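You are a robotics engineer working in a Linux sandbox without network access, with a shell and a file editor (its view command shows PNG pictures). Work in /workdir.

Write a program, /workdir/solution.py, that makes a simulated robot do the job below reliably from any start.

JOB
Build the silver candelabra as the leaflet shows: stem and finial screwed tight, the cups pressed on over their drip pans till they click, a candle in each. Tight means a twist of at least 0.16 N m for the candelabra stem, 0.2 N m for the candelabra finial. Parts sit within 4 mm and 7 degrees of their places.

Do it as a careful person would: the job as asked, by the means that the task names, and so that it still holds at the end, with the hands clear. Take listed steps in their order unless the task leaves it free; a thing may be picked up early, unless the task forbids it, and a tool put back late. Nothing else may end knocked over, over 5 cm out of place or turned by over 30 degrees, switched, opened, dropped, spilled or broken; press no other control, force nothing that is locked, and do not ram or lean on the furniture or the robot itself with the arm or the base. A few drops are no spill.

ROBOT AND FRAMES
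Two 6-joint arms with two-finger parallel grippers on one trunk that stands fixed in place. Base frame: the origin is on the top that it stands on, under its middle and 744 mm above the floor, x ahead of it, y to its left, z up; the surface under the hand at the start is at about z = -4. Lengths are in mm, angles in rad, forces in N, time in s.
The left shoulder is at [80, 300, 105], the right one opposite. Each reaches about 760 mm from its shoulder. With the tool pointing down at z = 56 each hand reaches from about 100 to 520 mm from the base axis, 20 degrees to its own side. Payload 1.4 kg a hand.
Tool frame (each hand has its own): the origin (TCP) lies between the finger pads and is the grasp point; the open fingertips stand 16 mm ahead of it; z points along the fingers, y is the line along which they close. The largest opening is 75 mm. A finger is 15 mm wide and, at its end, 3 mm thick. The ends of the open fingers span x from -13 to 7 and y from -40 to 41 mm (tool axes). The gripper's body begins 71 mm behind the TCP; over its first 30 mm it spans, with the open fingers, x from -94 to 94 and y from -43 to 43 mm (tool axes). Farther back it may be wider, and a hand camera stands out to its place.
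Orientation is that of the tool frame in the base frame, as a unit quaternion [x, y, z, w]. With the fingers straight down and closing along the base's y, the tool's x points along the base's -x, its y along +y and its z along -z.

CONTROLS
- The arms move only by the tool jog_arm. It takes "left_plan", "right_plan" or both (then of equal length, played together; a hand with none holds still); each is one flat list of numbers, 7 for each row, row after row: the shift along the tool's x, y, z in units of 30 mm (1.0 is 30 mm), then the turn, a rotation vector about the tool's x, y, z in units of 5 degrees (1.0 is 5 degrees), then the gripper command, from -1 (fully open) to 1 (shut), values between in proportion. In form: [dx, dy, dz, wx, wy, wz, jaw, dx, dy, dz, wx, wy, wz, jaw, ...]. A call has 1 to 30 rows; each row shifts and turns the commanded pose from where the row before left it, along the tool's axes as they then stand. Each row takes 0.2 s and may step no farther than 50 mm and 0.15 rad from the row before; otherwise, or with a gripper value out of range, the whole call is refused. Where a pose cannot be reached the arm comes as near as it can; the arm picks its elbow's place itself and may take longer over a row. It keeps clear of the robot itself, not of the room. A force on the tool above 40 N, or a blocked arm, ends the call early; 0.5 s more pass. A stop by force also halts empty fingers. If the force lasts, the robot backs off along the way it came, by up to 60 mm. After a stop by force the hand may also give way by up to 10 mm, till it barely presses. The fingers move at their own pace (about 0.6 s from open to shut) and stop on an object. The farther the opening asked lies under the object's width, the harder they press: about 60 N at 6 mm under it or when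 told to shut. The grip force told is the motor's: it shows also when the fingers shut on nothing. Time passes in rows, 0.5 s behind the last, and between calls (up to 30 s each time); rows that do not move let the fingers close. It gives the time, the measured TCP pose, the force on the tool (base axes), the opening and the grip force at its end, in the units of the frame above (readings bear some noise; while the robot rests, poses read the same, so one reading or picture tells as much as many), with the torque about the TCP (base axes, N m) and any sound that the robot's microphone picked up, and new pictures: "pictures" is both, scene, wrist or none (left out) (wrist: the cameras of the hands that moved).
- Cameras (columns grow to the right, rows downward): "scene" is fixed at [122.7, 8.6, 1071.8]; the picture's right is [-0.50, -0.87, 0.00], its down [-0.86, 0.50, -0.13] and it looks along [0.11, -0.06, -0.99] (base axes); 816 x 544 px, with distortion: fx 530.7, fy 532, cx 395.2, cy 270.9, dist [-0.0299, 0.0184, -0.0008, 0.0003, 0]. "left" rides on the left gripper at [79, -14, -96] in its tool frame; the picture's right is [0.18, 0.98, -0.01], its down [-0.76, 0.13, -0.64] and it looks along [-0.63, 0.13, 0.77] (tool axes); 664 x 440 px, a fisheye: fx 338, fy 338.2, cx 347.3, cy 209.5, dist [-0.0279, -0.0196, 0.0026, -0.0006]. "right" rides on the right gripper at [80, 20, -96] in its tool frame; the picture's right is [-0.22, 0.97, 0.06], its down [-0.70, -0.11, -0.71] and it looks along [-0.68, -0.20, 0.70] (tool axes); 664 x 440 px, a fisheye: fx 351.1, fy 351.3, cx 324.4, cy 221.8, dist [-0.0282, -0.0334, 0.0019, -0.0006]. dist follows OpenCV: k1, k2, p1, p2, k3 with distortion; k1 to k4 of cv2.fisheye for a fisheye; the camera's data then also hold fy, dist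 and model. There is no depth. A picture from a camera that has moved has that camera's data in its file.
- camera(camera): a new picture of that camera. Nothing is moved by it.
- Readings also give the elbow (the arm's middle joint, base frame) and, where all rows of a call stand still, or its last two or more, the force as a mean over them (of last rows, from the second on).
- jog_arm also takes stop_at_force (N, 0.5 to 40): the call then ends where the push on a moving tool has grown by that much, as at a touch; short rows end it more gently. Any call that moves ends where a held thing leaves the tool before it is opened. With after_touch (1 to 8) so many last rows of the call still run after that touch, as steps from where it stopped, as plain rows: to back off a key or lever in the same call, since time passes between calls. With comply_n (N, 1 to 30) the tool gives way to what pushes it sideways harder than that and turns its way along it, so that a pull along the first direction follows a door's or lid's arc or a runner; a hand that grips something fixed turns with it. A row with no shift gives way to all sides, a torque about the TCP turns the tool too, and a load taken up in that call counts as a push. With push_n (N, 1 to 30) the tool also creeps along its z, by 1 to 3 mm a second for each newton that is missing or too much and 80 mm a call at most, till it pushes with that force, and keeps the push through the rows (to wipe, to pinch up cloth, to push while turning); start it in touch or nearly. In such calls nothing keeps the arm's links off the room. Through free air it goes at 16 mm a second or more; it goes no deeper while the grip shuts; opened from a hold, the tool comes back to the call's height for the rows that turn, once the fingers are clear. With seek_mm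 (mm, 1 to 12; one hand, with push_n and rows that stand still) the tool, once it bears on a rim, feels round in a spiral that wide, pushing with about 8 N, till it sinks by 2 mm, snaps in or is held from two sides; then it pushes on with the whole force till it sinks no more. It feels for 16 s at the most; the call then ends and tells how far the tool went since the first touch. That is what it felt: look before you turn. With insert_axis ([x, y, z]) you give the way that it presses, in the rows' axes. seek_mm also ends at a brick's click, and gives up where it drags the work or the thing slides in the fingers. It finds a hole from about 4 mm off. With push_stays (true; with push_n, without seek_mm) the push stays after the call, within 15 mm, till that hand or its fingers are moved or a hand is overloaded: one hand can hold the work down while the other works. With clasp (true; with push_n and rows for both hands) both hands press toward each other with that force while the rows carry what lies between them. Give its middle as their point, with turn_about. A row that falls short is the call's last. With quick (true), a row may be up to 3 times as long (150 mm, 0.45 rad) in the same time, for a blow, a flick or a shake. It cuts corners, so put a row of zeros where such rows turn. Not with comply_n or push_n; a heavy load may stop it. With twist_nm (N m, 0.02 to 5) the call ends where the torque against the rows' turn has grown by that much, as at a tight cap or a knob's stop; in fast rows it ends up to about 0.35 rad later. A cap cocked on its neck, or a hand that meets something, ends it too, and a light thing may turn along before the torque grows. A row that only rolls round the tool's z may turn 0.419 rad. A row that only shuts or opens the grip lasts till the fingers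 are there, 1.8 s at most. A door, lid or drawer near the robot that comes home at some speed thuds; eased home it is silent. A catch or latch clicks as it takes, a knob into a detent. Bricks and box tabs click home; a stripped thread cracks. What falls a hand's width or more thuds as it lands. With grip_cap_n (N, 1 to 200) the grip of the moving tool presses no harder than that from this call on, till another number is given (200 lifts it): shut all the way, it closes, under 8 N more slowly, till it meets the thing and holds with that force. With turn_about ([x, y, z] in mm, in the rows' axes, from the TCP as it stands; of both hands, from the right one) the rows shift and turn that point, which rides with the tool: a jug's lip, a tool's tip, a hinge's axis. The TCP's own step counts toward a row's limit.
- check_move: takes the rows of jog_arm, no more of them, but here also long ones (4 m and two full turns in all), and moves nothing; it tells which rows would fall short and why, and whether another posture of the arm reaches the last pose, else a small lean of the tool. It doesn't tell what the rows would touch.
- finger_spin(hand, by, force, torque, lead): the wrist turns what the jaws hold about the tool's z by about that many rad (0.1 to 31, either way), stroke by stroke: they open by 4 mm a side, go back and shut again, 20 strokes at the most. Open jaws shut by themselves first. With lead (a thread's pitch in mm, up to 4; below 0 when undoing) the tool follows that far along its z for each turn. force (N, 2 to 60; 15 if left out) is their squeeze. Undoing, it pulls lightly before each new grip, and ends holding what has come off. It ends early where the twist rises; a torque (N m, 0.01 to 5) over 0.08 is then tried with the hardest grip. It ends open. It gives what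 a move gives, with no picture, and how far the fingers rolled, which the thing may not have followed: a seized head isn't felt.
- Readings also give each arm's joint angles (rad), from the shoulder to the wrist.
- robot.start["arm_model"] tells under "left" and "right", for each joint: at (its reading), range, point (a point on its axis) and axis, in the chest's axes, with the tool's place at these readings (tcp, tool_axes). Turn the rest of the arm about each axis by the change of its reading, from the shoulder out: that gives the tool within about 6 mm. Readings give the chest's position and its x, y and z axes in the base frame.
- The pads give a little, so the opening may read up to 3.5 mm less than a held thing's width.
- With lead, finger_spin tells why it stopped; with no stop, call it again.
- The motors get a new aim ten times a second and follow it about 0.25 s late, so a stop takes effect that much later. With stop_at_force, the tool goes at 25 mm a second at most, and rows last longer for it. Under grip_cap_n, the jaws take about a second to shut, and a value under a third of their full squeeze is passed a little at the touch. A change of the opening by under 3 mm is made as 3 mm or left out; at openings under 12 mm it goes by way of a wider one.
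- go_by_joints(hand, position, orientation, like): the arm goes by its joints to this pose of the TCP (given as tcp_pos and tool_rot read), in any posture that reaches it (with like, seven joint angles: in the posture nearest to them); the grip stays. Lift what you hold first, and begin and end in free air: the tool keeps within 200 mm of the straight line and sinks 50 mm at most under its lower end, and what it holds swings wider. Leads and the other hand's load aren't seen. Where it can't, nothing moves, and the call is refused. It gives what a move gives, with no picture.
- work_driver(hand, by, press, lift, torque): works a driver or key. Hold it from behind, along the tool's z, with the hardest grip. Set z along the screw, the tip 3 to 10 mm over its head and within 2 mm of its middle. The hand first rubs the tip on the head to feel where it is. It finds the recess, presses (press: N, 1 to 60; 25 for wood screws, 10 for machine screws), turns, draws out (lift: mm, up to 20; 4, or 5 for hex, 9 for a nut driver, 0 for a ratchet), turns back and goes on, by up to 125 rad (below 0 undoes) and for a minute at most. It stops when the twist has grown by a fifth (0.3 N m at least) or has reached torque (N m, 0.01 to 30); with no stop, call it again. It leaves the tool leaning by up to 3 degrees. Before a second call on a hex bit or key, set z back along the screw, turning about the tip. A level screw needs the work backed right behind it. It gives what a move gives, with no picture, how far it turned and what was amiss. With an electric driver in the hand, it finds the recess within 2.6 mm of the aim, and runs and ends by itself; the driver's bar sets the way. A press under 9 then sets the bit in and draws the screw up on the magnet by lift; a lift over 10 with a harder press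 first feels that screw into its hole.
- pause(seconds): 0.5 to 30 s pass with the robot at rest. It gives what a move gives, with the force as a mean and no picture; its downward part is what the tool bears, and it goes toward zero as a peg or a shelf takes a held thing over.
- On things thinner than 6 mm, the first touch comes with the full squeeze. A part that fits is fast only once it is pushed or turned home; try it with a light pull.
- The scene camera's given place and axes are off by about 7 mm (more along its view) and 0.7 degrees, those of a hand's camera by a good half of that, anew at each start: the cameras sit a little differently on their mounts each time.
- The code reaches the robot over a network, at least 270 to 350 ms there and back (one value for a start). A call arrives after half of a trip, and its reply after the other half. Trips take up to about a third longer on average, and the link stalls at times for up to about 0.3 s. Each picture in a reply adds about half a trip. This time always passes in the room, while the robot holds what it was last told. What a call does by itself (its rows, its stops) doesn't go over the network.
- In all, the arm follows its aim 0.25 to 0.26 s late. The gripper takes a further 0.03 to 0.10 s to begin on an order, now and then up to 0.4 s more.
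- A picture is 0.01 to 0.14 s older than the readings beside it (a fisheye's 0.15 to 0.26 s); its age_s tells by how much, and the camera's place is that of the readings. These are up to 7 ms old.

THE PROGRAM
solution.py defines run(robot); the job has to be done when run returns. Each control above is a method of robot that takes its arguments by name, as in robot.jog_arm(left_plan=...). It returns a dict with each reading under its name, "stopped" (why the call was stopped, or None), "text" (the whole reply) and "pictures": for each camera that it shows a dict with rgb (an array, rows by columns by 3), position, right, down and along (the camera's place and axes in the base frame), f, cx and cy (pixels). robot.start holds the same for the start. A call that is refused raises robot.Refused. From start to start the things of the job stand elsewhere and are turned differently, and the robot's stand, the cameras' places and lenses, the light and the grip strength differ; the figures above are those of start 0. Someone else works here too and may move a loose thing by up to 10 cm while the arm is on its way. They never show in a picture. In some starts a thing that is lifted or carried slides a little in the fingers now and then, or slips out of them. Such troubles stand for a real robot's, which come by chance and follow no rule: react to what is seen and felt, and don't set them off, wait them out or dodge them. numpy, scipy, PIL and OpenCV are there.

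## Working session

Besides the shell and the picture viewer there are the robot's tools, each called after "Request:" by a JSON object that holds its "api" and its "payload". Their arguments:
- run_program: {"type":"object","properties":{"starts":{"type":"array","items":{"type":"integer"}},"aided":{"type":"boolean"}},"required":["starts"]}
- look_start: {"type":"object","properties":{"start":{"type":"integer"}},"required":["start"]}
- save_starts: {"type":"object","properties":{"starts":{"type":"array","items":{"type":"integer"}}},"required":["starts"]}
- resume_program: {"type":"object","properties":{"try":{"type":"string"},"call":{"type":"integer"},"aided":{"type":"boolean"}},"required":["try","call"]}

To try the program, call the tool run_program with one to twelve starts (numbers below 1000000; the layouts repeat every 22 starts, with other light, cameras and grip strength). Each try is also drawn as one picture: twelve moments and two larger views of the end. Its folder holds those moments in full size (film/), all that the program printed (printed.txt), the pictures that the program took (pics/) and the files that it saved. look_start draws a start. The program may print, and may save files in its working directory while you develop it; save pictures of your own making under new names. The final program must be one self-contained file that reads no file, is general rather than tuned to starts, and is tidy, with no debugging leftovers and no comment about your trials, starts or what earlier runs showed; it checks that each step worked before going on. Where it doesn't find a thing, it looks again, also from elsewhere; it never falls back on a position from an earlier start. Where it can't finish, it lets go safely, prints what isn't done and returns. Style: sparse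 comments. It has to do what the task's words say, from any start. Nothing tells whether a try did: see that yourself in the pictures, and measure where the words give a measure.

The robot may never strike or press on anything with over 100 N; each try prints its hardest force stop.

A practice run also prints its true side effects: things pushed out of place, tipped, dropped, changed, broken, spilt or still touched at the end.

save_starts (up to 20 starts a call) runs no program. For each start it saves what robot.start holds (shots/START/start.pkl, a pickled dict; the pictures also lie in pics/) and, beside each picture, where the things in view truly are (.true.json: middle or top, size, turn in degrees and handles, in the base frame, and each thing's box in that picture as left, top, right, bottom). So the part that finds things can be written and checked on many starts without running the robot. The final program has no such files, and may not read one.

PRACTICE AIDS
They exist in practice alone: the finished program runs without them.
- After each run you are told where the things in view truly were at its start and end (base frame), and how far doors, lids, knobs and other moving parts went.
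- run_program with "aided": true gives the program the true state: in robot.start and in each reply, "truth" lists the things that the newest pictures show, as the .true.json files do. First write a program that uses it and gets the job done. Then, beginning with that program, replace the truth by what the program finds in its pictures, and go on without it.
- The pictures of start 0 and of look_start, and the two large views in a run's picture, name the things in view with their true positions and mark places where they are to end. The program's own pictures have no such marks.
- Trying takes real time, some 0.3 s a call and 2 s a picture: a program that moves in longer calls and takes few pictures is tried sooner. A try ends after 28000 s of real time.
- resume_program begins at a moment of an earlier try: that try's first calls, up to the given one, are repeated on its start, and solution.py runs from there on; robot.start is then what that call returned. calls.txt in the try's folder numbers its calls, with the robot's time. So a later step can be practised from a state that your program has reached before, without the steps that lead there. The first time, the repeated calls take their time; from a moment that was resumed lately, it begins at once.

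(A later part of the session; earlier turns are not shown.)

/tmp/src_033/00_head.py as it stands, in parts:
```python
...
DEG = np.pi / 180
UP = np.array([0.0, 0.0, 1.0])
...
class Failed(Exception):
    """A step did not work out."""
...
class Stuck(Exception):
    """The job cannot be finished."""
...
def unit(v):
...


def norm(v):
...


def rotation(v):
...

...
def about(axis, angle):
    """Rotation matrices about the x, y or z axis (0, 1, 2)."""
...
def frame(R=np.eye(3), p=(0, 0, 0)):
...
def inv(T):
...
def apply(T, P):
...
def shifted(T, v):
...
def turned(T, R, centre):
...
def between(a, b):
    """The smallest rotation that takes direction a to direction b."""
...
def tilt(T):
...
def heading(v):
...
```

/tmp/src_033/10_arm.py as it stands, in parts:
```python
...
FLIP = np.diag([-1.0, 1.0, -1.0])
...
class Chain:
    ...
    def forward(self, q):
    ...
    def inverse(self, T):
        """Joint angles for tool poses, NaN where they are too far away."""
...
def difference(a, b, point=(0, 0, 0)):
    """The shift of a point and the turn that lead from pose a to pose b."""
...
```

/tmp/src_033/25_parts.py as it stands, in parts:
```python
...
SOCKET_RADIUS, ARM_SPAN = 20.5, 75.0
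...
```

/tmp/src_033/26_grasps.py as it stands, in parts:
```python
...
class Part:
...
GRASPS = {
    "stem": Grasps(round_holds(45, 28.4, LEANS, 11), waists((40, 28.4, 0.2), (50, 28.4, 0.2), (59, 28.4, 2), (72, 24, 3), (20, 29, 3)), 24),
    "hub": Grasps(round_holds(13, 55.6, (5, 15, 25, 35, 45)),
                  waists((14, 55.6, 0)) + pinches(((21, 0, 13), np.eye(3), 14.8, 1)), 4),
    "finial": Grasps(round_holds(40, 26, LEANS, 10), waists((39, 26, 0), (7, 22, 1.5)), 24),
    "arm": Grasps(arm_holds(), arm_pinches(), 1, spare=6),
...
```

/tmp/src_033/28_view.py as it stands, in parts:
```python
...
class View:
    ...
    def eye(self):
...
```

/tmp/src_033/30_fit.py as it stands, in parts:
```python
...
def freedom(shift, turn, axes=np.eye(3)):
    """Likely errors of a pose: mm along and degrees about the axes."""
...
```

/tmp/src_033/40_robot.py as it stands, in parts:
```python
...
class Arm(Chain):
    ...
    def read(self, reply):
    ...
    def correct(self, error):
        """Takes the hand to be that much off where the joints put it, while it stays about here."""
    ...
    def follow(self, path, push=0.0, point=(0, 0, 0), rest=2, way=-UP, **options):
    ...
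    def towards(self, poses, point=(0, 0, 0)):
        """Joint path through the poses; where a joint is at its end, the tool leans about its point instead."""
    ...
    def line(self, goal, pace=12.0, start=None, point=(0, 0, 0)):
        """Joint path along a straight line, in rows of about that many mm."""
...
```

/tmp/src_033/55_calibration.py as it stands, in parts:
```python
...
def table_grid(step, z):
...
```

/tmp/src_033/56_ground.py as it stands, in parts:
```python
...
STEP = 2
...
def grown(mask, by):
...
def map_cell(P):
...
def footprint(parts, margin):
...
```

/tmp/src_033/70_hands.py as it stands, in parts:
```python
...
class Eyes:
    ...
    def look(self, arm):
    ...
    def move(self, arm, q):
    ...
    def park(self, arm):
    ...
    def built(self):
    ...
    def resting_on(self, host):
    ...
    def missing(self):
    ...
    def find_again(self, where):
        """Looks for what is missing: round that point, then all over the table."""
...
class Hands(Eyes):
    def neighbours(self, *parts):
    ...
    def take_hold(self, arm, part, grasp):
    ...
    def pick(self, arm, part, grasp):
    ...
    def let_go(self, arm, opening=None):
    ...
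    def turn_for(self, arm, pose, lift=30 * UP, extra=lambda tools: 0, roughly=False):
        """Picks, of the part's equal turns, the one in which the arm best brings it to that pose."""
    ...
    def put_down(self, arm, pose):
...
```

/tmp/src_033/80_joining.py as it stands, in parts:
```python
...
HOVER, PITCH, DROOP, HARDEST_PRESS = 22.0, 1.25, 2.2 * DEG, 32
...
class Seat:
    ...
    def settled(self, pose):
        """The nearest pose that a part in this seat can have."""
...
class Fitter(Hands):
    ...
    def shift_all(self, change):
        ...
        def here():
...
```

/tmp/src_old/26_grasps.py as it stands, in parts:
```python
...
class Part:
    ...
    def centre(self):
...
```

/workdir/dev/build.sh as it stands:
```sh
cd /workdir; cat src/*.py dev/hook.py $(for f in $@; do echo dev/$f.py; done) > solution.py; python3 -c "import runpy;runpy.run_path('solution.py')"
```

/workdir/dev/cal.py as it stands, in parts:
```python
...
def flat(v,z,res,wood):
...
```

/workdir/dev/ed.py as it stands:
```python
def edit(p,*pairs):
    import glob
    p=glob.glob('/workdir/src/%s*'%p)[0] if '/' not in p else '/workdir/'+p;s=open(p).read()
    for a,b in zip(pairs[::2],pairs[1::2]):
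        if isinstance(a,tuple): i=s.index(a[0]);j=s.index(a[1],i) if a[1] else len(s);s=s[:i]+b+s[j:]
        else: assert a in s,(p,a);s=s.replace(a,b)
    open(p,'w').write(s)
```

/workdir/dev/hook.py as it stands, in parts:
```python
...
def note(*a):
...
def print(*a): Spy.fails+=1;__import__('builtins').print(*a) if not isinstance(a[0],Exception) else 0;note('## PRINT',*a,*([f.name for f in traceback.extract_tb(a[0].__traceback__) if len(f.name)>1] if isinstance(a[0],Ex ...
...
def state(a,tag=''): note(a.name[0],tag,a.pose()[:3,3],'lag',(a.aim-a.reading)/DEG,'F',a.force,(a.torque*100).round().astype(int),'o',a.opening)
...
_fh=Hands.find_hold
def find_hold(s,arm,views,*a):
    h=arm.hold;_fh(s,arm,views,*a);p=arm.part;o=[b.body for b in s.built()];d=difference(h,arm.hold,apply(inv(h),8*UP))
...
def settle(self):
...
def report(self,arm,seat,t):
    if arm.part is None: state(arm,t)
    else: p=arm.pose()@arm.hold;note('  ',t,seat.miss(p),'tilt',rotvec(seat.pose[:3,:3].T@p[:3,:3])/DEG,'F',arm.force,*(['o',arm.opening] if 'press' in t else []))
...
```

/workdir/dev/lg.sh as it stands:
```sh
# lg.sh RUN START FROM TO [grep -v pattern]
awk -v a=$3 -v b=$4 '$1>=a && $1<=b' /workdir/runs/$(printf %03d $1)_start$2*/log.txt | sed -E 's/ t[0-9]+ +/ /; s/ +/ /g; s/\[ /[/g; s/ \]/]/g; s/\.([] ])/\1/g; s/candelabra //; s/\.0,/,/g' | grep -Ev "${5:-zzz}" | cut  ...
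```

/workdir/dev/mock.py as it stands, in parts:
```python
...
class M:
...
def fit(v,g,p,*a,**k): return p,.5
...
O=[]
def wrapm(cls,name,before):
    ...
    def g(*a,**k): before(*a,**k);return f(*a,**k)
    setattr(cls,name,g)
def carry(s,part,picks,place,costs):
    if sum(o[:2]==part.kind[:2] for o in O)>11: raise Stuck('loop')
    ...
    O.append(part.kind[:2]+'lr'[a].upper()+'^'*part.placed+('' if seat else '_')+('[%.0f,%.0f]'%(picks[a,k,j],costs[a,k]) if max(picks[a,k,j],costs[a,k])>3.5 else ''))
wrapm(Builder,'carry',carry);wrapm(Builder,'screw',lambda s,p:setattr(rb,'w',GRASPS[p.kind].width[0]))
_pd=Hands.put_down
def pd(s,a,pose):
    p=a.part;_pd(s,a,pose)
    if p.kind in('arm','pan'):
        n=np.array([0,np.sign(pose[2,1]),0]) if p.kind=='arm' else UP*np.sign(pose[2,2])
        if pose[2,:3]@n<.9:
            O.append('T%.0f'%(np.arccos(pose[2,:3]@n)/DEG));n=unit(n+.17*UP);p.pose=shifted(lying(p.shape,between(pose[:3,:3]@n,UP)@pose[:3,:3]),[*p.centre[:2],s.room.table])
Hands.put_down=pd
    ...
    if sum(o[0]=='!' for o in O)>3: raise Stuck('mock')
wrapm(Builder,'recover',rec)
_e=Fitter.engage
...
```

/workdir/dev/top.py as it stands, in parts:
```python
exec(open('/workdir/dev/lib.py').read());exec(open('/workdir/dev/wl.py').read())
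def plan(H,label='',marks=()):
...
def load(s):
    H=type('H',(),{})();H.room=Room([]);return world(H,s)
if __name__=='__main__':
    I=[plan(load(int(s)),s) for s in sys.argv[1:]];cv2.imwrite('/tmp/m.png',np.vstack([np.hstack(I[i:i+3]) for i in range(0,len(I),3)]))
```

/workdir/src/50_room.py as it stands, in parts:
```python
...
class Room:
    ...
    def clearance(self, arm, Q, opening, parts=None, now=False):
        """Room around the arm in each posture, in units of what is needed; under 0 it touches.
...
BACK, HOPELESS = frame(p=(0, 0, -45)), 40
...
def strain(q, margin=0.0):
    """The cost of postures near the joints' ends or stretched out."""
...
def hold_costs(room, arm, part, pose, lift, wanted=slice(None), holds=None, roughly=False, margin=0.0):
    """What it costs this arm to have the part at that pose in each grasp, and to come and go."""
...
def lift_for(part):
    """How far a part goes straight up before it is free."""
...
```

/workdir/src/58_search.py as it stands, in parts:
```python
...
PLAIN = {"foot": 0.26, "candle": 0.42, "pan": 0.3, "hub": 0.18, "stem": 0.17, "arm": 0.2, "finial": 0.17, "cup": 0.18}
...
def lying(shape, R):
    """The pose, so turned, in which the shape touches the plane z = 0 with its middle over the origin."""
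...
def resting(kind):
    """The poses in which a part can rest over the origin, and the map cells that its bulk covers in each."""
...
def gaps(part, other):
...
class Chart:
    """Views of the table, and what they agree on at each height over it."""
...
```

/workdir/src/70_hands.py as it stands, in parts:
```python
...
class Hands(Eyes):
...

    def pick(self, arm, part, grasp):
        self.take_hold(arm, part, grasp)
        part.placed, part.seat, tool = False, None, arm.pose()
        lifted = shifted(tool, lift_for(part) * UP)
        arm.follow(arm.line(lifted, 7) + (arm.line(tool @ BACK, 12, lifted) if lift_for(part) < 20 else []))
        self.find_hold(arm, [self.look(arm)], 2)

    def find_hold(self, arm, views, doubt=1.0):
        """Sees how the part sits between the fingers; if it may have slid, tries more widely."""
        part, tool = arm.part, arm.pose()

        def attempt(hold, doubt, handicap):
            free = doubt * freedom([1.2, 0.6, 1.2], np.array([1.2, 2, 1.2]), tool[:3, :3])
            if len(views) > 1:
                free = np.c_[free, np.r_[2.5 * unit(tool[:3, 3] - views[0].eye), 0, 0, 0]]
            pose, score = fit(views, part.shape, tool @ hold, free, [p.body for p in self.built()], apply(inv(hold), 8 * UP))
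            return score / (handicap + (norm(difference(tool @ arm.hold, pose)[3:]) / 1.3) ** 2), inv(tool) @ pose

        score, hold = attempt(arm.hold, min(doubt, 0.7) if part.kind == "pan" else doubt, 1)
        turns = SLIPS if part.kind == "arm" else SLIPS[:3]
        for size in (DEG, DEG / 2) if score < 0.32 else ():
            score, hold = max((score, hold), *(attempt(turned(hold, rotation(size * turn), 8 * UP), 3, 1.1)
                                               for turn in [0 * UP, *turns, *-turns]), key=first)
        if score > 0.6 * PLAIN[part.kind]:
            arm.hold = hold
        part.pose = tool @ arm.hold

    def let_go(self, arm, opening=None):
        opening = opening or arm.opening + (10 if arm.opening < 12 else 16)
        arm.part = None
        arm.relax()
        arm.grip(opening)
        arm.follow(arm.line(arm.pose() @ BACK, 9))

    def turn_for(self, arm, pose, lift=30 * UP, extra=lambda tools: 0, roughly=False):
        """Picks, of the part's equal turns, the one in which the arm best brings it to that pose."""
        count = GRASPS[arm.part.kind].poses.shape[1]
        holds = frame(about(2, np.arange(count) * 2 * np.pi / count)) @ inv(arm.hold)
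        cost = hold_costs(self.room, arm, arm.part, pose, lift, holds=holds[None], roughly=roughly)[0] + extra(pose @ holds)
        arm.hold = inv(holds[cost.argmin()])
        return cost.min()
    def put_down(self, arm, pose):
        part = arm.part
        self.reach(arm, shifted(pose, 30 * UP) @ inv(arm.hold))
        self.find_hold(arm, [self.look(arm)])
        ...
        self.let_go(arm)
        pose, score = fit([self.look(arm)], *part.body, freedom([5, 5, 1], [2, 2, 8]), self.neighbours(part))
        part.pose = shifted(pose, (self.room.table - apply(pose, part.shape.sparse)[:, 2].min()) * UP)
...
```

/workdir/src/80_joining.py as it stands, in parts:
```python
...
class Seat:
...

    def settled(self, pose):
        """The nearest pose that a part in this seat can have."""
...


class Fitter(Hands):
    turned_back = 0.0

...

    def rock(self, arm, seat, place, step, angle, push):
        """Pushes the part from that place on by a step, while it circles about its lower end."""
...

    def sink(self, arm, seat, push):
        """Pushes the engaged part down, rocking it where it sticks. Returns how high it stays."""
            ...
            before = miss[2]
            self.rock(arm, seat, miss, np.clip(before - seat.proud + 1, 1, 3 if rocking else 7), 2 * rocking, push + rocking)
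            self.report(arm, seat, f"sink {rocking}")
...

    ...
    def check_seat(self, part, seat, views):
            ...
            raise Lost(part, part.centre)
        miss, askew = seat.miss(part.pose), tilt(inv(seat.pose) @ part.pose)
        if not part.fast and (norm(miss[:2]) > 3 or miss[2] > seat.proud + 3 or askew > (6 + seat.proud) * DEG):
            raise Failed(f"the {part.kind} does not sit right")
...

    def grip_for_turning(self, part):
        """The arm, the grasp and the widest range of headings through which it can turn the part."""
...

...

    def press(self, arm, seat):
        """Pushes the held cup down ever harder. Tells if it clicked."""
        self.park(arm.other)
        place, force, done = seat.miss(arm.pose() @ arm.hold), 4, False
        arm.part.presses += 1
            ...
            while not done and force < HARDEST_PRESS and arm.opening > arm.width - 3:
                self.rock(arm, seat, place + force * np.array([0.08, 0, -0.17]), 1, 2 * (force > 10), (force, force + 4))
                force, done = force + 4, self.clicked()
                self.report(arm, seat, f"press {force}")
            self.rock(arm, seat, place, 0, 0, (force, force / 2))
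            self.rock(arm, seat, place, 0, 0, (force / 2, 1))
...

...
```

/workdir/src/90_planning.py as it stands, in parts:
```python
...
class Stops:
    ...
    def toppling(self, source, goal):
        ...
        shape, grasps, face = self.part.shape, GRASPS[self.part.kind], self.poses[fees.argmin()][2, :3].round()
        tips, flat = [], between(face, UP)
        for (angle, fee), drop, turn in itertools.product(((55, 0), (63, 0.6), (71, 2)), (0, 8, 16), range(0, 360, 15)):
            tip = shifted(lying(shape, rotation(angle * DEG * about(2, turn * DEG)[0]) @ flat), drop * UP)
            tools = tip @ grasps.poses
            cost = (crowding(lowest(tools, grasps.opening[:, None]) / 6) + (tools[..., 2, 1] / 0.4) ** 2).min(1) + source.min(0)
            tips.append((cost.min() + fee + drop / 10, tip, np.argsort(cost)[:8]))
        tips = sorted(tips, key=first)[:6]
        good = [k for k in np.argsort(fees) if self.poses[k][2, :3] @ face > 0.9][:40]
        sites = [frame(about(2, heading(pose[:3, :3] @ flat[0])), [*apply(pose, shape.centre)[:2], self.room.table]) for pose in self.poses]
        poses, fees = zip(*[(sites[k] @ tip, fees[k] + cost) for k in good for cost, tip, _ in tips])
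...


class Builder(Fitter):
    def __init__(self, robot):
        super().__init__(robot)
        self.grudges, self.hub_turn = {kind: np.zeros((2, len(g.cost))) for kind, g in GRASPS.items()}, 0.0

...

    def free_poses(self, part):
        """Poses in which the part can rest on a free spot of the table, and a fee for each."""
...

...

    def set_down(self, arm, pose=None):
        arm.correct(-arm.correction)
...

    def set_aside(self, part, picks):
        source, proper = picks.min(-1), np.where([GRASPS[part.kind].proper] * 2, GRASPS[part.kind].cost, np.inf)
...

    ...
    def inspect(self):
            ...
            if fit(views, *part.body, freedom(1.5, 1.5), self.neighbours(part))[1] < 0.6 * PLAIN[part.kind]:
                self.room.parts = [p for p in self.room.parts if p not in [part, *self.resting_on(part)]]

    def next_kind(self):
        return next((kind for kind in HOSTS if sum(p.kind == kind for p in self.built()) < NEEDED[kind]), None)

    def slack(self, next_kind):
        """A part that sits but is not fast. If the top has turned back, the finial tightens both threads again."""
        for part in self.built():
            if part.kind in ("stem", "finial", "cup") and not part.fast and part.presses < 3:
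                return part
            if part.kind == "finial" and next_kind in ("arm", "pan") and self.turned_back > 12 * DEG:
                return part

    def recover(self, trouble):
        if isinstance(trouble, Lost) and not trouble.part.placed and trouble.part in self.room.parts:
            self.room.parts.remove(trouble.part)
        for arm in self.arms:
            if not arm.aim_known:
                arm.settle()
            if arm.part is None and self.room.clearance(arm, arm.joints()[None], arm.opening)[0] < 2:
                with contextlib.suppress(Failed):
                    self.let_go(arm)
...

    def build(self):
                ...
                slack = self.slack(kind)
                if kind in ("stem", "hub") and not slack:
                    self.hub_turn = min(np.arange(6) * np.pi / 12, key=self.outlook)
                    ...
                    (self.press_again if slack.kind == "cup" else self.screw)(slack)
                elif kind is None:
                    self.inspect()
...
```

```bash
cd /workdir && export OMP_NUM_THREADS=1 && (timeout 100 python3 dev/mock.py -v 10 > /tmp/a.txt 2>&1 & timeout 100 python3 dev/mock.py -v 16 > /tmp/b.txt 2>&1; wait); grep -h "^arm\|^pan" /tmp/a.txt /tmp/b.txt | cut -c1-200
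```

```text
arm [351.62 164.05  13.32] l 666 pick 0.4 place 1.1 seat [ 245.42 -151.42  134.44] lean 74 cpu 27
arm [117.44 -41.62   2.67] r 198 pick 0.4 place 5.8 seat [ 220.46 -136.68  134.3 ] lean 60 cpu 32
arm [142.76 139.9    8.77] l 4625 pick 2.7 place 1.6 table [84.73 84.88 21.42] lean 45 cpu 37
arm [103.   53.    2.5] r 67 pick 14.2 place 1.7 seat [ 230.68 -176.38  134.42] lean 51 cpu 42
arm [481.24 191.06  10.92] l 3524 pick 3.8 place 1.7 table [ 84.37 124.2   92.39] lean 122 cpu 45
arm [ 83.  107.    2.5] l 67 pick 14.2 place 1.4 seat [ 205.72 -161.64  134.28] lean 51 cpu 49
pan [ 423.24 -299.64   14.29] r 6 pick 0.1 place 0.2 seat [ 318.78 -132.47  155.34] lean 26 cpu 54
pan [ 265.12 -315.62   14.79] r 10 pick 0.8 place 0.3 seat [ 249.5  -249.8   155.25] lean 40 cpu 58
pan [ 185.67 -324.19   14.72] r 6 pick 1.4 place 0.2 seat [201.45 -63.19 154.68] lean 26 cpu 62
pan [ 345.95 -309.17   11.68] r 20 pick 0.7 place 6.6 seat [ 132.17 -180.52  154.58] lean 33 cpu 65
arm [123.54 -49.45   1.44] l 658 pick 1.1 place 1.8 seat [ 388.56 -337.15  133.32] lean 79 cpu 24
arm [ 159.67 -184.26    2.8 ] r 189 pick 0.1 place 0.3 seat [ 363.61 -322.39  133.25] lean 71 cpu 32
arm [ 498.7  -130.83   10.34] l 4546 pick 4.5 place 1.6 table [ 98.39 -23.93  20.99] lean 54 cpu 37
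arm [135.   -27.     2.07] r 576 pick 0.9 place 4.8 seat [ 373.79 -362.1   133.51] lean 79 cpu 42
arm [ 441.4  -252.03    4.21] r 2409 pick 4.4 place 7.1 table [131.55  46.63  91.96] lean 98 cpu 46
arm [137.    63.     2.07] l 331 pick 0.8 place 9.3 seat [ 348.84 -347.34  133.44] lean 94 cpu 50
pan [ 240.67 -467.74   14.97] r 8 pick 0.1 place 0.2 seat [ 462.05 -318.16  153.69] lean 33 cpu 55
pan [ 161.39 -459.51   13.48] r 6 pick 0.2 place 0.1 seat [ 344.79 -248.78  153.37] lean 26 cpu 59
pan [ 319.59 -475.19   13.44] r 6 pick 0.4 place 0.3 seat [ 275.4  -366.04  154.27] lean 26 cpu 63
pan [ 398.52 -482.46   13.48] r 9 pick 0.4 place 3.1 seat [ 392.67 -435.42  154.59] lean 33 cpu 66
```

```bash
cd /workdir && export OMP_NUM_THREADS=1; python3 dev/ol.py 032 37 | cut -c1-150 | head -40; grep -n "def \|^class " src/56_ground.py src/30_fit.py | cut -c1-170; sed -n '/^def map_cell/,/^def flatten/p' src/56_ground.py | head -50
```

```text
== 37 t273{} 109:stR_ 127:stR 220:huL 262:fiL_ 282:fiR 419:arL 
  !448 arm is gone insert engage go check_hold
  476:arL 521:arR 555:arR_ 
  !567 arm is gone set_down put_down reach move check_hold
  597:arR_ 
  !616 arm is gone set_down put_down
  628:arR 663:arR 
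  !673 arm is gone insert reach move check_hold
  705:arR 
  !716 arm is gone insert reach move check_hold
  ex 755:arR 
  !768 arm is gone insert reach move check_hold
  794:arR[4,1] 
  !807 arm is gone insert reach move check_hold
  t2123 real 2728 busy 2245 cpu 247 mem 385
src/56_ground.py:9:def tones(view):
src/56_ground.py:15:def tone_bins(values):
src/56_ground.py:19:def from_above(view, P):
src/56_ground.py:25:def flatten(view, image, z):
src/56_ground.py:32:def disc(diameter):
src/56_ground.py:36:def grown(mask, by):
src/56_ground.py:40:def to_map(P):
src/56_ground.py:44:def map_cell(P):
src/56_ground.py:48:def from_map(cells):
src/56_ground.py:52:def footprint(parts, margin):
src/56_ground.py:59:def rectangles(mask, z):
src/56_ground.py:68:def balance(arm, views, table):
src/56_ground.py:80:def fit_trays(views, poses):
src/56_ground.py:95:class Ground:
src/56_ground.py:98:    def __init__(self, arms, views, table):
src/56_ground.py:127:    def learn(self, views, masks):
src/56_ground.py:141:    def things(self, view, bodies):
src/56_ground.py:156:    def register(self, view):
src/56_ground.py:177:    def covered(self, parts, size):
src/56_ground.py:182:    def heights(self, parts):
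src/56_ground.py:195:def best_views(views, point, count):
src/30_fit.py:5:def edge_profiles(view, P, T, reach):
src/30_fit.py:28:def spread(peaks, sigma):
src/30_fit.py:38:def visible_edges(view, bodies, others=(), thin=1):
src/30_fit.py:53:def displaced(pose, d, centre):
src/30_fit.py:57:def freedom(shift, turn, axes=np.eye(3)):
src/30_fit.py:63:def fit(views, group, pose, free, others=(), centre=None, stages=(2.0, 1.2, 0.8, 0.7), thin=1):
src/30_fit.py:91:        def support(steps):
src/30_fit.py:107:def evidence(views, group, pose, others=()):
def map_cell(P):
    return tuple(np.clip(to_map(P).round(), 0, np.array(Room.SIZE) * Room.CELL / STEP - 1).astype(int).T)


def from_map(cells):
    return (np.asarray(cells) + 0.5) * STEP + Room.CORNER


def footprint(parts, margin):
    mask = np.zeros([int(n * Room.CELL / STEP) for n in Room.SIZE], np.uint8)
    for part in parts:
        cv2.fillConvexPoly(mask, cv2.convexHull(to_map(apply(part.pose, part.shape.sparse))[:, ::-1].round().astype(np.int32)), 1)
    return grown(mask, margin)


def rectangles(mask, z):
    """Poses and sizes of the large patches of a mask, largest first."""
    labels = ndimage.label(grown(grown(mask, -4), 4))[0]
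    areas = np.bincount(labels.ravel())[1:] * STEP ** 2
    for k in np.argsort(-areas)[:(areas > 8000).sum()]:
        middle, size, angle = cv2.minAreaRect(from_map(np.argwhere(labels == k + 1)).astype(np.float32))
        yield frame(about(2, (angle + 90 * (size[0] < size[1])) * DEG), [*middle, z]), sorted(size, reverse=True)


def balance(arm, views, table):
    """Takes the camera's colour cast from the dark blue of the trays."""
    P = table_grid(Room.CELL, table)
    ahead = (np.abs(P[..., :2] - [330, 0]) < [190, 560]).all(-1)
    spots = [(tones(view), *from_above(view, P)) for view in views]
    values = np.vstack([sample(image, uv)[ahead & (weight > 0.1)] for image, uv, weight in spots])
    light, red, blue = (values - np.percentile(values, [65, 65, 35], axis=0).diagonal()).T
    trays = values[(blue - red > 0.38) & (-1.3 < light) & (light < -0.3)]
    if len(trays):
        arm.cast += (np.median(trays, axis=0) - [0, -0.13, 0.28]) * [0, 1, 1]


def fit_trays(views, poses):
    """Which tray is which, and which way round; in doubt the racks face away from the other tray."""
    options = []
    for pose in poses:
        near = [copy.copy(view) for view in best_views(views, pose[:3, 3], 5)]
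        pose = fit(near, Shape(slab(324, -114, 114, 0, 8)), pose, freedom([4, 4, 0], [0, 0, 1.5]))[0]
        outward, scored = unit(pose[:3, 3] - np.mean(poses, 0)[:3, 3]), []
        for (kind, rack), turn in itertools.product((("pan tray", -1), ("arm tray", 1)), (0, np.pi)):
            tray = Part(kind, pose @ frame(about(2, turn)))
            scored.append((evidence(near, *tray.body) + 0.015 * rack * outward @ tray.pose[:3, 1], tray))
        options.append(scored)
    choices = [c for c in itertools.product(*options) if len({tray.kind for _, tray in c}) == len(c)]
    return [tray for _, tray in max(choices, key=lambda c: sum(score for score, _ in c))]
```

```bash
cd /workdir && export OMP_NUM_THREADS=1 && sed -n 57,112p src/30_fit.py; sh dev/lg.sh 32 37 419 449 | cut -c1-170 | head -30; python3 - <<'EOF'
exec(open('/workdir/dev/lib.py').read());exec(open('/workdir/dev/wl.py').read())
exec(open('/workdir/dev/top.py').read().replace("__name__=='__main__'","0"))
for s in (15,18):
    H=load(s);t=[t for t in H.ground.trays if t.kind=='arm tray'][0]
    for p in H.room.parts:
        if p.kind=='arm' and tilt(p.pose)<1: T=inv(t.pose)@p.pose;print(s,p.centre,T[:3,3],heading(T[:,0])/DEG,tilt(T)/DEG,gaps(p,t).min())
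EOF
```

```text
def freedom(shift, turn, axes=np.eye(3)):
    """Likely errors of a pose: mm along and degrees about the axes."""
    sigma = np.r_[np.broadcast_to(shift, 3), np.broadcast_to(turn, 3) * DEG]
    return (np.kron(np.eye(2), axes) * sigma)[:, sigma > 0]


def fit(views, group, pose, free, others=(), centre=None, stages=(2.0, 1.2, 0.8, 0.7), thin=1):
    """Fits a rigid group of (shape, offset) to the views. Returns the pose and a score of 0 to 1."""
    if isinstance(group, Shape):
        group = [(group, np.eye(4))]
    if centre is None:
        centre = np.mean([apply(offset, shape.centre) for shape, offset in group], axis=0)
    rng, size = np.random.default_rng(0), free.shape[1]
    x, score = np.zeros(size), 0.0
    for stage, sigma in enumerate(stages):
        now = displaced(pose, free @ x, apply(pose, centre))
        reach, spacing = (24, 10, 6)[min(stage, 2)] if size else 4, thin * (2 if sigma > 1 else 1)
        tables, rates, weights = [], [], []
        for view in views:
            bodies = [(shape, now @ offset) for shape, offset in group]
            P, T, w = visible_edges(view, bodies, [*others, *view.clutter], spacing)
            if not len(P):
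                continue
            peaks, n, length, seen = edge_profiles(view, P, T, reach)
            grad = np.stack([((view.project(P + e / 2) - view.project(P - e / 2)) * n).sum(1) for e in np.eye(3)], 1)
            tables.append(peaks[seen])
            rates.append((np.c_[grad, np.cross(P - apply(now, centre), grad)] @ free)[seen])
            weights.append((w * np.minimum(length, 1))[seen])
        if sum(map(len, weights)) < 8:
            return pose, 0.0
        table, J, w = spread(np.vstack(tables), sigma), np.vstack(rates), np.concatenate(weights)
        w, J = np.float32(w / max(w.sum(), 60 / spacing)), np.float32(4 * J.T)
        starts = np.arange(len(w), dtype=np.int32) * table.shape[1]

        def support(steps):
            at = np.clip(steps.astype(np.float32) @ J + (4 * reach + 0.5), 0, 8 * reach).astype(np.int32)
            return table.ravel()[at + starts] @ w

        # An annealed swarm, whose steps move the edges by about the same amount in all directions.
        swarm = np.zeros((1, size))
        stiffness = (J * w) @ J.T / 16
        for pixels in np.geomspace(reach / 4, sigma / 10, 9) if size else ():
            shake = np.linalg.cholesky(np.linalg.inv(stiffness / pixels ** 2 + np.eye(size) * reach / 4 / pixels))
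            trial = swarm[rng.integers(len(swarm), size=500)] + rng.standard_normal((500, size)) @ shake.T
            trial = np.vstack([swarm, trial])
            swarm = trial[np.argsort(0.003 * ((trial + x) ** 2).sum(1) - support(trial))[:25]]
        x, score = x + swarm[0], float(support(swarm[:1])[0])
    return displaced(pose, free @ x, apply(pose, centre)), score


def evidence(views, group, pose, others=()):
    return fit(views, group, pose, np.zeros((6, 0)), others, stages=(0.8,))[1]
419 refit r host4 0.35 [-0.3 -0.2 0] [0 0 -1.1]
419 T finial [365, -191, 168.0] yaw -150.0 tilt 0 d [-5.9 0.8 -1.4]
419 anchor r host3 0.45 [1 0.1 -1.2] [0.2 -0.4 -0]
419 anchor r host2 0.43 [0.3 0.2 -0.3] [0.3 -0.5 0.1]
419 check_seat r finial 0.36 [-0.8 0.1 1.4] [1.3 0.1 -0.9]
419 # seated finial [-0.7 0.4 1.4] 1.3 True
419 # carry arm [242 158 16] l 621 0.8 0.7 seat [389 -184 135] lean 90
425 pick l arm 0.37 [0.4 0.6 -2.1] [-0.7 1.1 0.9]
431 hold l arm 0.36 [2.4 -0.8 1.5] [-3.5 -6.9 3.6]
431 picked 7.8
431 T arm [241, 174, 54.0] yaw -177.0 tilt 91 d [-5.2 4 -5.4]
431 insert
437 anchor r host4 0.40 [0.7 -0.3 -1] [0.3 -0.6 0.3]
437 anchor r host3 0.33 [-0.1 0.2 -0.3] [0.5 -0.3 0.3]
437 anchor l host4 0.36 [1.7 -0.9 0.7] [0.3 -0 0.1]
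437 anchor l host3 0.33 [-0.6 -0.8 0.1] [0.2 -0.2 0.2]
437 hold lr arm 0.39 [-3.4 0.3 4.1] [-8.5 -8.6 -4.4]
437 T arm [425, -161, 182.0] yaw 19.0 tilt 13 d [-5.9 0.8 -2.5]
440 anchor r host4 0.39 [-0 -0.1 -0.1] [0.3 -0.6 0.2]
440 anchor r host3 0.31 [0.1 -0.1 0.1] [0.5 -0.4 0.2]
440 anchor l host4 0.42 [-0.4 0.4 1.8] [0.5 -0.7 0.4]
440 anchor l host3 0.35 [-0.1 -0.2 0.1] [-0.2 -0.4 0.3]
440 hold lr arm 0.31 [0.9 -0.6 -1.6] [-0.4 0.4 -0.3]
440 T arm [422, -165, 158.0] yaw 24.0 tilt 7 d [-5.6 0.2 -1.6]
445 start [-2.1 -1 21.3] tilt [-1.4 7.2 0.1] F [0.6 -0.5 -1.6]
446 landed [-4.6 -0.5 18.8] tilt [-0.5 6.8 -0.3] F [0.2 -0.3 1.1]
447 slid [-0.3 1.3 14.4] tilt [1.1 7.2 -0.2] F [-2.7 2.7 0.7]
448 !! {'stopped': 'stopped in row 4 (left hand): the held thing left the tool; the commanded pose is now the measured one', 'stop
448 ## PRINT the arm is gone build install carry insert engage go follow send send check_hold
448 # recover
15 [442.69 205.41  34.76] [40.15 92.27 32.4 ] 2.603589773830312 2.829493088828754 -9.684614487753613
18 [457.87 105.12  38.3 ] [131.98 105.13  30.15] -93.5232242290264 5.319886003596427 1.704925843138621
```

```bash
cd /workdir && export OMP_NUM_THREADS=1 && cat > /tmp/e4.py <<'EOF'
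exec(open('/workdir/dev/ed.py').read())
edit('70',
("    def pick(self, arm, part, grasp):","    def find_hold"),'''    def pick(self, arm, part, grasp):
        self.take_hold(arm, part, grasp)
        tool, lift = arm.pose(), lift_for(part)
        lifted = shifted(tool, lift * UP)
        arm.follow(arm.line(lifted, 7) + (arm.line(tool @ BACK, 12, lifted) if lift < 20 else []))
        if arm.pose()[2, 3] < lifted[2, 3] - 22 and not self.work_loose(arm):
            self.let_go(arm)
            raise Failed(f"the {part.kind} sticks")
        self.find_hold(arm, [self.look(arm)], 2)

    def rock(self, arm, pose, tip, step, angle, push):
        """Pushes the held part down from that pose by a step, while it circles about its tip."""
        t, point = np.linspace(0, 1, 13 if angle else 5)[1:, None], apply(arm.hold, tip)
        circle = np.c_[np.cos(3 * np.pi * t), np.sin(3 * np.pi * t), 0 * t] * np.minimum(1, 7.5 * t * (1 - t))
        poses = pose @ frame(rotation(circle * angle * DEG), tip - step * t * UP) @ frame(p=-tip)
        arm.follow(arm.towards(poses @ inv(arm.hold), point), np.interp(t[:, 0], [0, 0.5], np.resize(push, 2)), point, 1)

    def hold_down(self, arm, tray, near):
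        """Presses the fingertips on the tray close to that point."""
        room, count, tip = self.room, 1500, 16 * UP
        spots = apply(tray.pose, room.rng.uniform([-145, -100, 8], [145, 100, 8], (count, 3)))
        Q = room.rng.uniform([0, 0.2, 1.5, 0.9, 1.1, -1.8], [0, 0.2, 1.5, 2, 2.05, 1.8], (count, 6))
        Q[:, 0] = arm.side * heading(near - arm.base)
        tools = frame(arm.forward(Q)[:, :3, :3], spots + 20 * UP) @ frame(p=-tip)
        Q = arm.inverse(tools)
        cost = norm(spots - near) / 60 + strain(Q) + 8 * (1 + tools[:, 2, 2])
        best = [k for k in np.argsort(cost)[:400] if cost[k] < 99 and room.clearance(arm, Q[k, None], arm.opening, now=True)[0] > 3]
        if not best:
            raise Failed("no hand can hold the tray")
        self.move(arm, Q[best[0]])
        path = arm.line(shifted(tools[best[0]], -24 * UP), 4)
        arm.follow(path + path[-1:] * 8, np.r_[np.zeros(len(path)), np.linspace(3, 26, 8)], tip)

    def work_loose(self, arm):
        """Rocks and pulls a part that sticks, while the other hand holds its tray down. Tells if it came."""
        part, helper, free = arm.part, arm.other, False
        with contextlib.suppress(Failed):
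            self.rock(arm, part.pose, 0 * UP, 0, 0, 0)
            for tray in [t for t in self.ground.trays if gaps(part, t).min() < 5]:
                self.hold_down(helper, tray, part.centre)
            for pull in range(3, 28, 3):
                if not free:
                    self.rock(arm, part.pose, 0 * UP, -1, 4, (3 - pull, -pull))
                    free = (arm.pose() @ arm.hold - part.pose)[2, 3] > 15 + pull / 2
                    self.report(arm, None, f"pull {pull}")
        arm.settle()
        arm.follow(arm.line(shifted(arm.pose(), 15 * free * UP), 5))
        helper.settle()
        helper.follow(helper.line(shifted(helper.pose(), 30 * UP), 6))
        self.park(helper)
        return free

''',
("        pose, score = fit([self.look(arm)], *part.body, freedom([5, 5, 1]",None),'''        if topples:
            with contextlib.suppress(Failed):
                arm.follow(arm.line(arm.pose() @ BACK, 9))
        else:
            pose, score = fit([self.look(arm)], *part.body, freedom([5, 5, 1], [2, 2, 8]), self.neighbours(part))
            part.pose = shifted(pose, (self.room.table - apply(pose, part.shape.sparse)[:, 2].min()) * UP)
        if topples or score < PLAIN[part.kind]:
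            self.room.parts.remove(part)
            known = len(self.room.parts)
            self.find_again(part.centre)
            for found in self.room.parts[known:]:
                found.moves = part.moves
''',
'''        part = arm.part
        self.reach(arm, shifted(pose, 30 * UP)''','''        part, rests = arm.part, resting(arm.part.kind)[0][:, 2, :3]
        topples = (norm(rests - pose[2, :3]) if part.kind == "arm" else abs(np.arccos(rests[:, 2]) - tilt(pose))).min() > 0.4
        part.moves += 1
        self.reach(arm, shifted(pose, 30 * UP)''')
edit('80',
("    def rock(self, arm, seat","    def sink"),"",
"self.rock(arm, seat, miss, np.clip(before - seat.proud + 1, 1, 3 if rocking else 7), 2 * rocking, push + rocking)",
'''step = np.clip(before - seat.proud + 1, 1, 3 if rocking else 7)
            self.rock(arm, seat.pose @ frame(p=miss), seat.tip, step, 2 * rocking, push + rocking)''',
"place, force, done = seat.miss(arm.pose() @ arm.hold), 4, False","pose, force, done = seat.pose @ frame(p=seat.miss(arm.pose() @ arm.hold)), 4, False",
"self.rock(arm, seat, place + force * np.array([0.08, 0, -0.17]), 1,","self.rock(arm, pose @ frame(p=(0.08 * force, 0, -0.17 * force)), seat.tip, 1,",
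"self.rock(arm, seat, place, 0, 0,","self.rock(arm, pose, seat.tip, 0, 0,",
("    def settled(self, pose):","class Fitter"),'''    def holds(self, pose):
        miss, askew = self.miss(pose), tilt(inv(self.pose) @ pose)
        return norm(miss[:2]) < 3 and miss[2] < self.proud + 3 and askew < (6 + self.proud) * DEG

    def take(self, part):
        """Books the part as placed, in the nearest pose that it can have here."""
        own = inv(self.pose) @ part.pose
        if self.kind == "arm":
            own = frame(about(2, heading(apply(own, (ARM_SPAN, 0, 15)))) @ about(1, DROOP))
        else:
            own = frame(about(2, heading(own[:, 0])), np.clip(own[2, 3], 0, self.proud) * UP)
        part.placed, part.seat, part.pose = True, self, self.pose @ own


''',
("        miss, askew = seat.miss(part.pose), tilt(inv(seat.pose) @ part.pose)\n        if not part.fast","    def grip_for_turning"),'''        if not (part.fast or seat.holds(part.pose)):
            raise Failed(f"the {part.kind} does not sit right")
        seat.take(part)

''',
"    def press(self, arm, seat):",'''    def drag(self, site):
        """Slides the foot over the table by its stem, pushing just as hard as it takes."""
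        (foot, stem), options = self.built(), []
        shift = (site - foot.centre) * [1, 1, 0]
        for arm in self.arms:
            cost = sum(hold_costs(self.room, arm, stem, shifted(stem.pose, t * shift), 50 * unit(shift), GRASPS["stem"].proper)
                       for t in (0, 0.5, 1))
            options.append((cost.min(), arm, np.unravel_index(cost.argmin(), cost.shape)))
        cost, arm, grasp = min(options, key=first)
        if cost == np.inf:
            raise Failed("no hand can shift the foot")
        self.take_hold(arm, stem, grasp)
        start, way, push, gone, stem.fast = arm.pose(), unit(shift), 3.0, 0.0, False
        with contextlib.suppress(Failed):
            for _ in range(30):
                if gone < norm(shift) - 6:
                    ahead = min(gone + 16, norm(shift))
                    arm.follow(arm.line(shifted(start, ahead * way), 5), push, way=way)
                    gone = (arm.pose() - start)[:3, 3] @ way
                    push = np.clip(push + (ahead - gone) / 10, 0, 20)
                    self.report(arm, None, f"drag {gone} {push}")
        self.shift_all(frame(p=difference(start, arm.pose())[:3] * [1, 1, 0]))
        self.let_go(arm, arm.width + 30)

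    def press(self, arm, seat):''')
edit('90',
"self.grudges, self.hub_turn = {kind: np.zeros((2, len(g.cost))) for kind, g in GRASPS.items()}, 0.0",
"self.grudges = {kind: np.zeros((2, len(g.cost))) for kind, g in GRASPS.items()}\n        self.hub_turn, self.lane = 0.0, []",
("    def free_poses(self, part):","    def carry("),'''    def space(self, parts):
        """For each map cell, how far it is to the table's rim, a fixed thing or one of those parts."""
        taken = footprint(parts + self.room.fixtures, 2) | ~grown(self.ground.top, -50)
        return ndimage.distance_transform_edt(~(taken | np.kron(self.room.heights > 0, np.ones((4, 4), bool)))) * STEP

    def free_spots(self, part):
        """Spots of the table that have room for the part, each with a fee."""
        cells, space = table_grid(STEP, self.room.table), self.space([p for p in self.room.parts if p is not part])
        away = np.min([norm((cells - point)[..., :2]) for point in [self.built()[0].centre, *self.lane]], 0)
        reaches = [norm((cells - arm.base)[..., :2]) for arm in self.arms]
        fee = (np.maximum(part.shape.radius + 45 - np.minimum(space, away - 95), 0) / 25) ** 2 + away / 600
        fee += np.maximum(100 - cells[..., 0], 0) / 40 + np.maximum(170 - norm(cells), 0) / 25
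        spots = []
        for reach in reaches * 3 + [np.maximum(*reaches)] * 3:
            cell = np.unravel_index(np.argmin(fee + ((reach - 340) / 130) ** 2), fee.shape)
            spots.append((DETOUR + fee[cell], cells[cell]))
            fee[norm(cells - cells[cell]) < 70] += 20
        return spots

    def stops(self, part, ends):
        poses, fees = zip(*[(shifted(rest, spot), fee) for fee, spot in self.free_spots(part) for rest in steady(part.kind)])
        return Stops(self.room, part, poses, np.array(fees), np.unique([np.argsort(end, axis=1)[:, :40] for end in ends]))

    def in_lane(self, lane):
        return [p for p in self.room.parts if not p.placed and norm((apply(p.pose, p.shape.sparse) - lane[:, None])[..., :2]).min() < 76]

    def find_lane(self):
        """A straight way over the table to where the seats are easier to reach."""
        home, space, options = self.built()[0].centre, self.space([]), []
        for length, turn in itertools.product((70, 120, 180), range(-90, 91, 15)):
            shift = length * about(2, turn * DEG)[0]
            lane = np.linspace(home, home + shift, 9)[1:]
            if space[map_cell(lane)].min() > min(space[map_cell(home)], 78):
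                self.shift_all(frame(p=shift))
                cost = min(map(self.outlook, np.arange(3) * np.pi / 6)) + 200 / (space[map_cell(lane[-1])] - 50)
                self.shift_all(frame(p=-shift))
                options.append((cost + DETOUR * len(self.in_lane(lane)) + self.room.rng.random(), lane))
        if not options:
            raise Stuck("the foot stands out of reach")
        return min(options, key=first)[1]

    def shift_foot(self):
        """Takes the next step in moving the foot to a better spot."""
        if not len(self.lane):
            self.lane = self.find_lane()
        for part in self.in_lane(self.lane):
            if part.moves < 3 and (picks := self.pick_costs(part)).min() < 12:
                return self.set_aside(part, picks)
        site, self.lane = self.lane[-1], []
        self.drag(site)
        self.inspect()

''',
("    def set_down(self, arm, pose=None):","    def set_aside"),'''    def set_down(self, arm, *poses):
        """Puts the held part down in that pose, or else as best it can."""
        def best(options):
            return min([(fee + drop / 3 + self.turn_for(arm, shifted(pose, drop * UP)), shifted(pose, drop * UP))
                        for fee, pose in options for drop in (0, 6, 14)], key=first, default=(np.inf, None))

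        arm.correct(-arm.correction)
        part, (cost, pose) = arm.part, best([(0, pose) for pose in poses])
        if cost > 14:
            spots = [(fee + 2 * self.room.rng.random(), spot) for fee, spot in self.free_spots(part)]
            rests = [(fee, shifted(rest, spot)) for fee, spot in spots for rest in steady(part.kind)]
            rests.sort(key=lambda rest: rest[0] + self.turn_for(arm, shifted(rest[1], 6 * UP), roughly=True))
            hanging = [(fee + 8, shifted(lying(part.shape, about(2, heading(spot - arm.base)) @ FLIP @ arm.hold[:3, :3]), spot))
                       for fee, spot in spots]
            pose = best(rests[:15] + hanging)[1]
        self.turn_for(arm, pose)
        self.put_down(arm, pose)

''',
"tip = shifted(lying(shape, rotation(angle * DEG * about(2, turn * DEG)[0]) @ flat), drop * UP)",
'''R = rotation(angle * DEG * about(2, turn * DEG)[0])
            tip = shifted(turned(level, R, skin[np.argmin(skin @ R[2])]), (drop - skin[np.argmin(skin @ R[2]), 2]) * UP)''',
"tips, flat = [], between(face, UP)","level = lying(shape, between(face, UP))\n        tips, skin = [], apply(level, shape.sparse)",
"@ flat[0]","@ level[0, :3]",
"fee + drop / 10, tip","fee + (drop + apply(tip, shape.centre)[2]) / 16, tip",
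'''                self.room.parts = [p for p in self.room.parts if p not in [part, *self.resting_on(part)]]
''','''                self.room.parts = [p for p in self.room.parts if p not in [part, *self.resting_on(part)]]
        for kind in HOSTS:
            for seat, sitter in seats_for(kind, self.room.parts, self.hub_turn):
                if sitter is None and self.missing()[kind]:
                    self.look_into(seat, views)

    def look_into(self, seat, views):
        """Finds a lost part that has stayed in or on its seat."""
        chart, rng, options = Chart(self.ground, []), self.room.rng, []
        chart.views = views
        for spread in np.linspace(0, 1, 14):
            turn = rotation(spread * rng.normal(0, [0.25, 0.25, 0.4]))
            part = Part(seat.kind, seat.pose @ shifted(turned(np.eye(4), turn, seat.tip), spread * rng.uniform(0, seat.depth) * UP))
            options.append((chart.merit(part, self.built()) - spread / 10, part))
        merit, part = max(options, key=first)
        if merit > 1.1:
            part.merit = merit
            self.room.parts.append(part)
            if seat.holds(part.pose):
                seat.take(part)
''',
'''            self.room.parts.remove(trouble.part)
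''','''            self.room.parts.remove(trouble.part)
            self.doubt += 0.12 * (norm(table_grid(STEP, self.room.table + 15) - trouble.where) < 30)
''',
("                if kind in (\"stem\", \"hub\") and not slack:","                elif kind is None:"),'''                outlook = 0
                if kind in ("stem", "hub") and not slack:
                    outlook, self.hub_turn = min((self.outlook(turn), turn) for turn in np.arange(9) * np.pi / 18)
                if slack:
                    (self.press_again if slack.kind == "cup" else self.screw)(slack)
                elif kind == "hub" and outlook > 25:
                    self.shift_foot()
''')
edit('dev/hook.py',"    if arm.part is None: state(arm,t)","    if arm.part is None or seat is None: state(arm,t)",
"wrapm(Builder,'recover'","wrapm(Fitter,'drag',lambda s,p:note('# drag',p))\nwrapm(Hands,'work_loose',lambda s,a:note('# work loose'))\nwrapm(Builder,'look_into',after=lambda r,s,seat,v:note('   look_into',seat.kind,seat.mouth,s.room.parts[-1].kind,s.room.parts[-1].centre,s.room.parts[-1].merit))\nwrapm(Builder,'recover'")
edit('dev/mock.py',"wrapm(Builder,'carry',carry);","wrapm(Builder,'carry',carry);wrapm(Builder,'drag',lambda s,p:(O.append('drag%s'%p.round()),setattr(rb,'w',28.4)));Eyes.find_again=lambda *a:0;",
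"    p=a.part;_pd(s,a,pose)\n","    p=a.part;_pd(s,a,pose);low=min(apply(p.pose,p.shape.sparse),key=lambda x:x[2])\n    if p not in s.room.parts: s.room.parts.append(p)\n",
"p.pose=shifted(lying(p.shape,between(pose[:3,:3]@n,UP)@pose[:3,:3]),[*p.centre[:2],s.room.table])","p.pose=turned(p.pose,between(pose[:3,:3]@n,UP),low);p.pose=shifted(lying(p.shape,p.pose[:3,:3]),[*p.centre[:2],s.room.table])")
EOF
python3 /tmp/e4.py && sh dev/build.sh && (python3 dev/mock.py 9 10 > /tmp/a.txt 2>&1 & python3 dev/mock.py 20 16 > /tmp/b.txt 2>&1; wait); cat /tmp/a.txt /tmp/b.txt | cut -c1-600
```

```text
9 cpu204 t1420 stL_ stL r45 drag[ 306. -257.   23.] r170 cuR_ huR fiR_ fiR r125 arL arR_ T71 arR arR_[5,1] T71 arL arR[10,1] paR paR paR paR cuR p53 cuR p61 cuR_ cuL p61 cuR_[18,2] cuR p51 caR caR caR caR_ caL
10 cpu118 t1226 stR l145 huR fiR_ fiR r125 arL arL_ arR arR[4,11] arL_[5,3] T71 arR[14,2] paR paR paR paR[0,4] cuR p64 cuR p64 cuR_ cuR p54 cuR_ cuL p39 caR caR caR caR_ caL nohelper
20 cpu166 t1339 stR r100 drag[ 362. -360.   19.] r170 huR_ huR fiR r135 arR arR_[31,13] T71 arR_[9,1] T71 arR[1,7] arR arR_ T71 arL[4,4] paR paR paR paR cuR p51 cuR p80 cuR p80 cuR_ cuR p55 caR caR caR caR
16 cpu130 t1235 stR r170 huR fiR r135 arL arR_[4,6] T71 arL_[5,1] T71 arR arL arR[1,11] paR paR paR paR cuR p53 cuR p63 cuR_ cuL p56 cuR_ cuR p51 caR caR caR caR
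```

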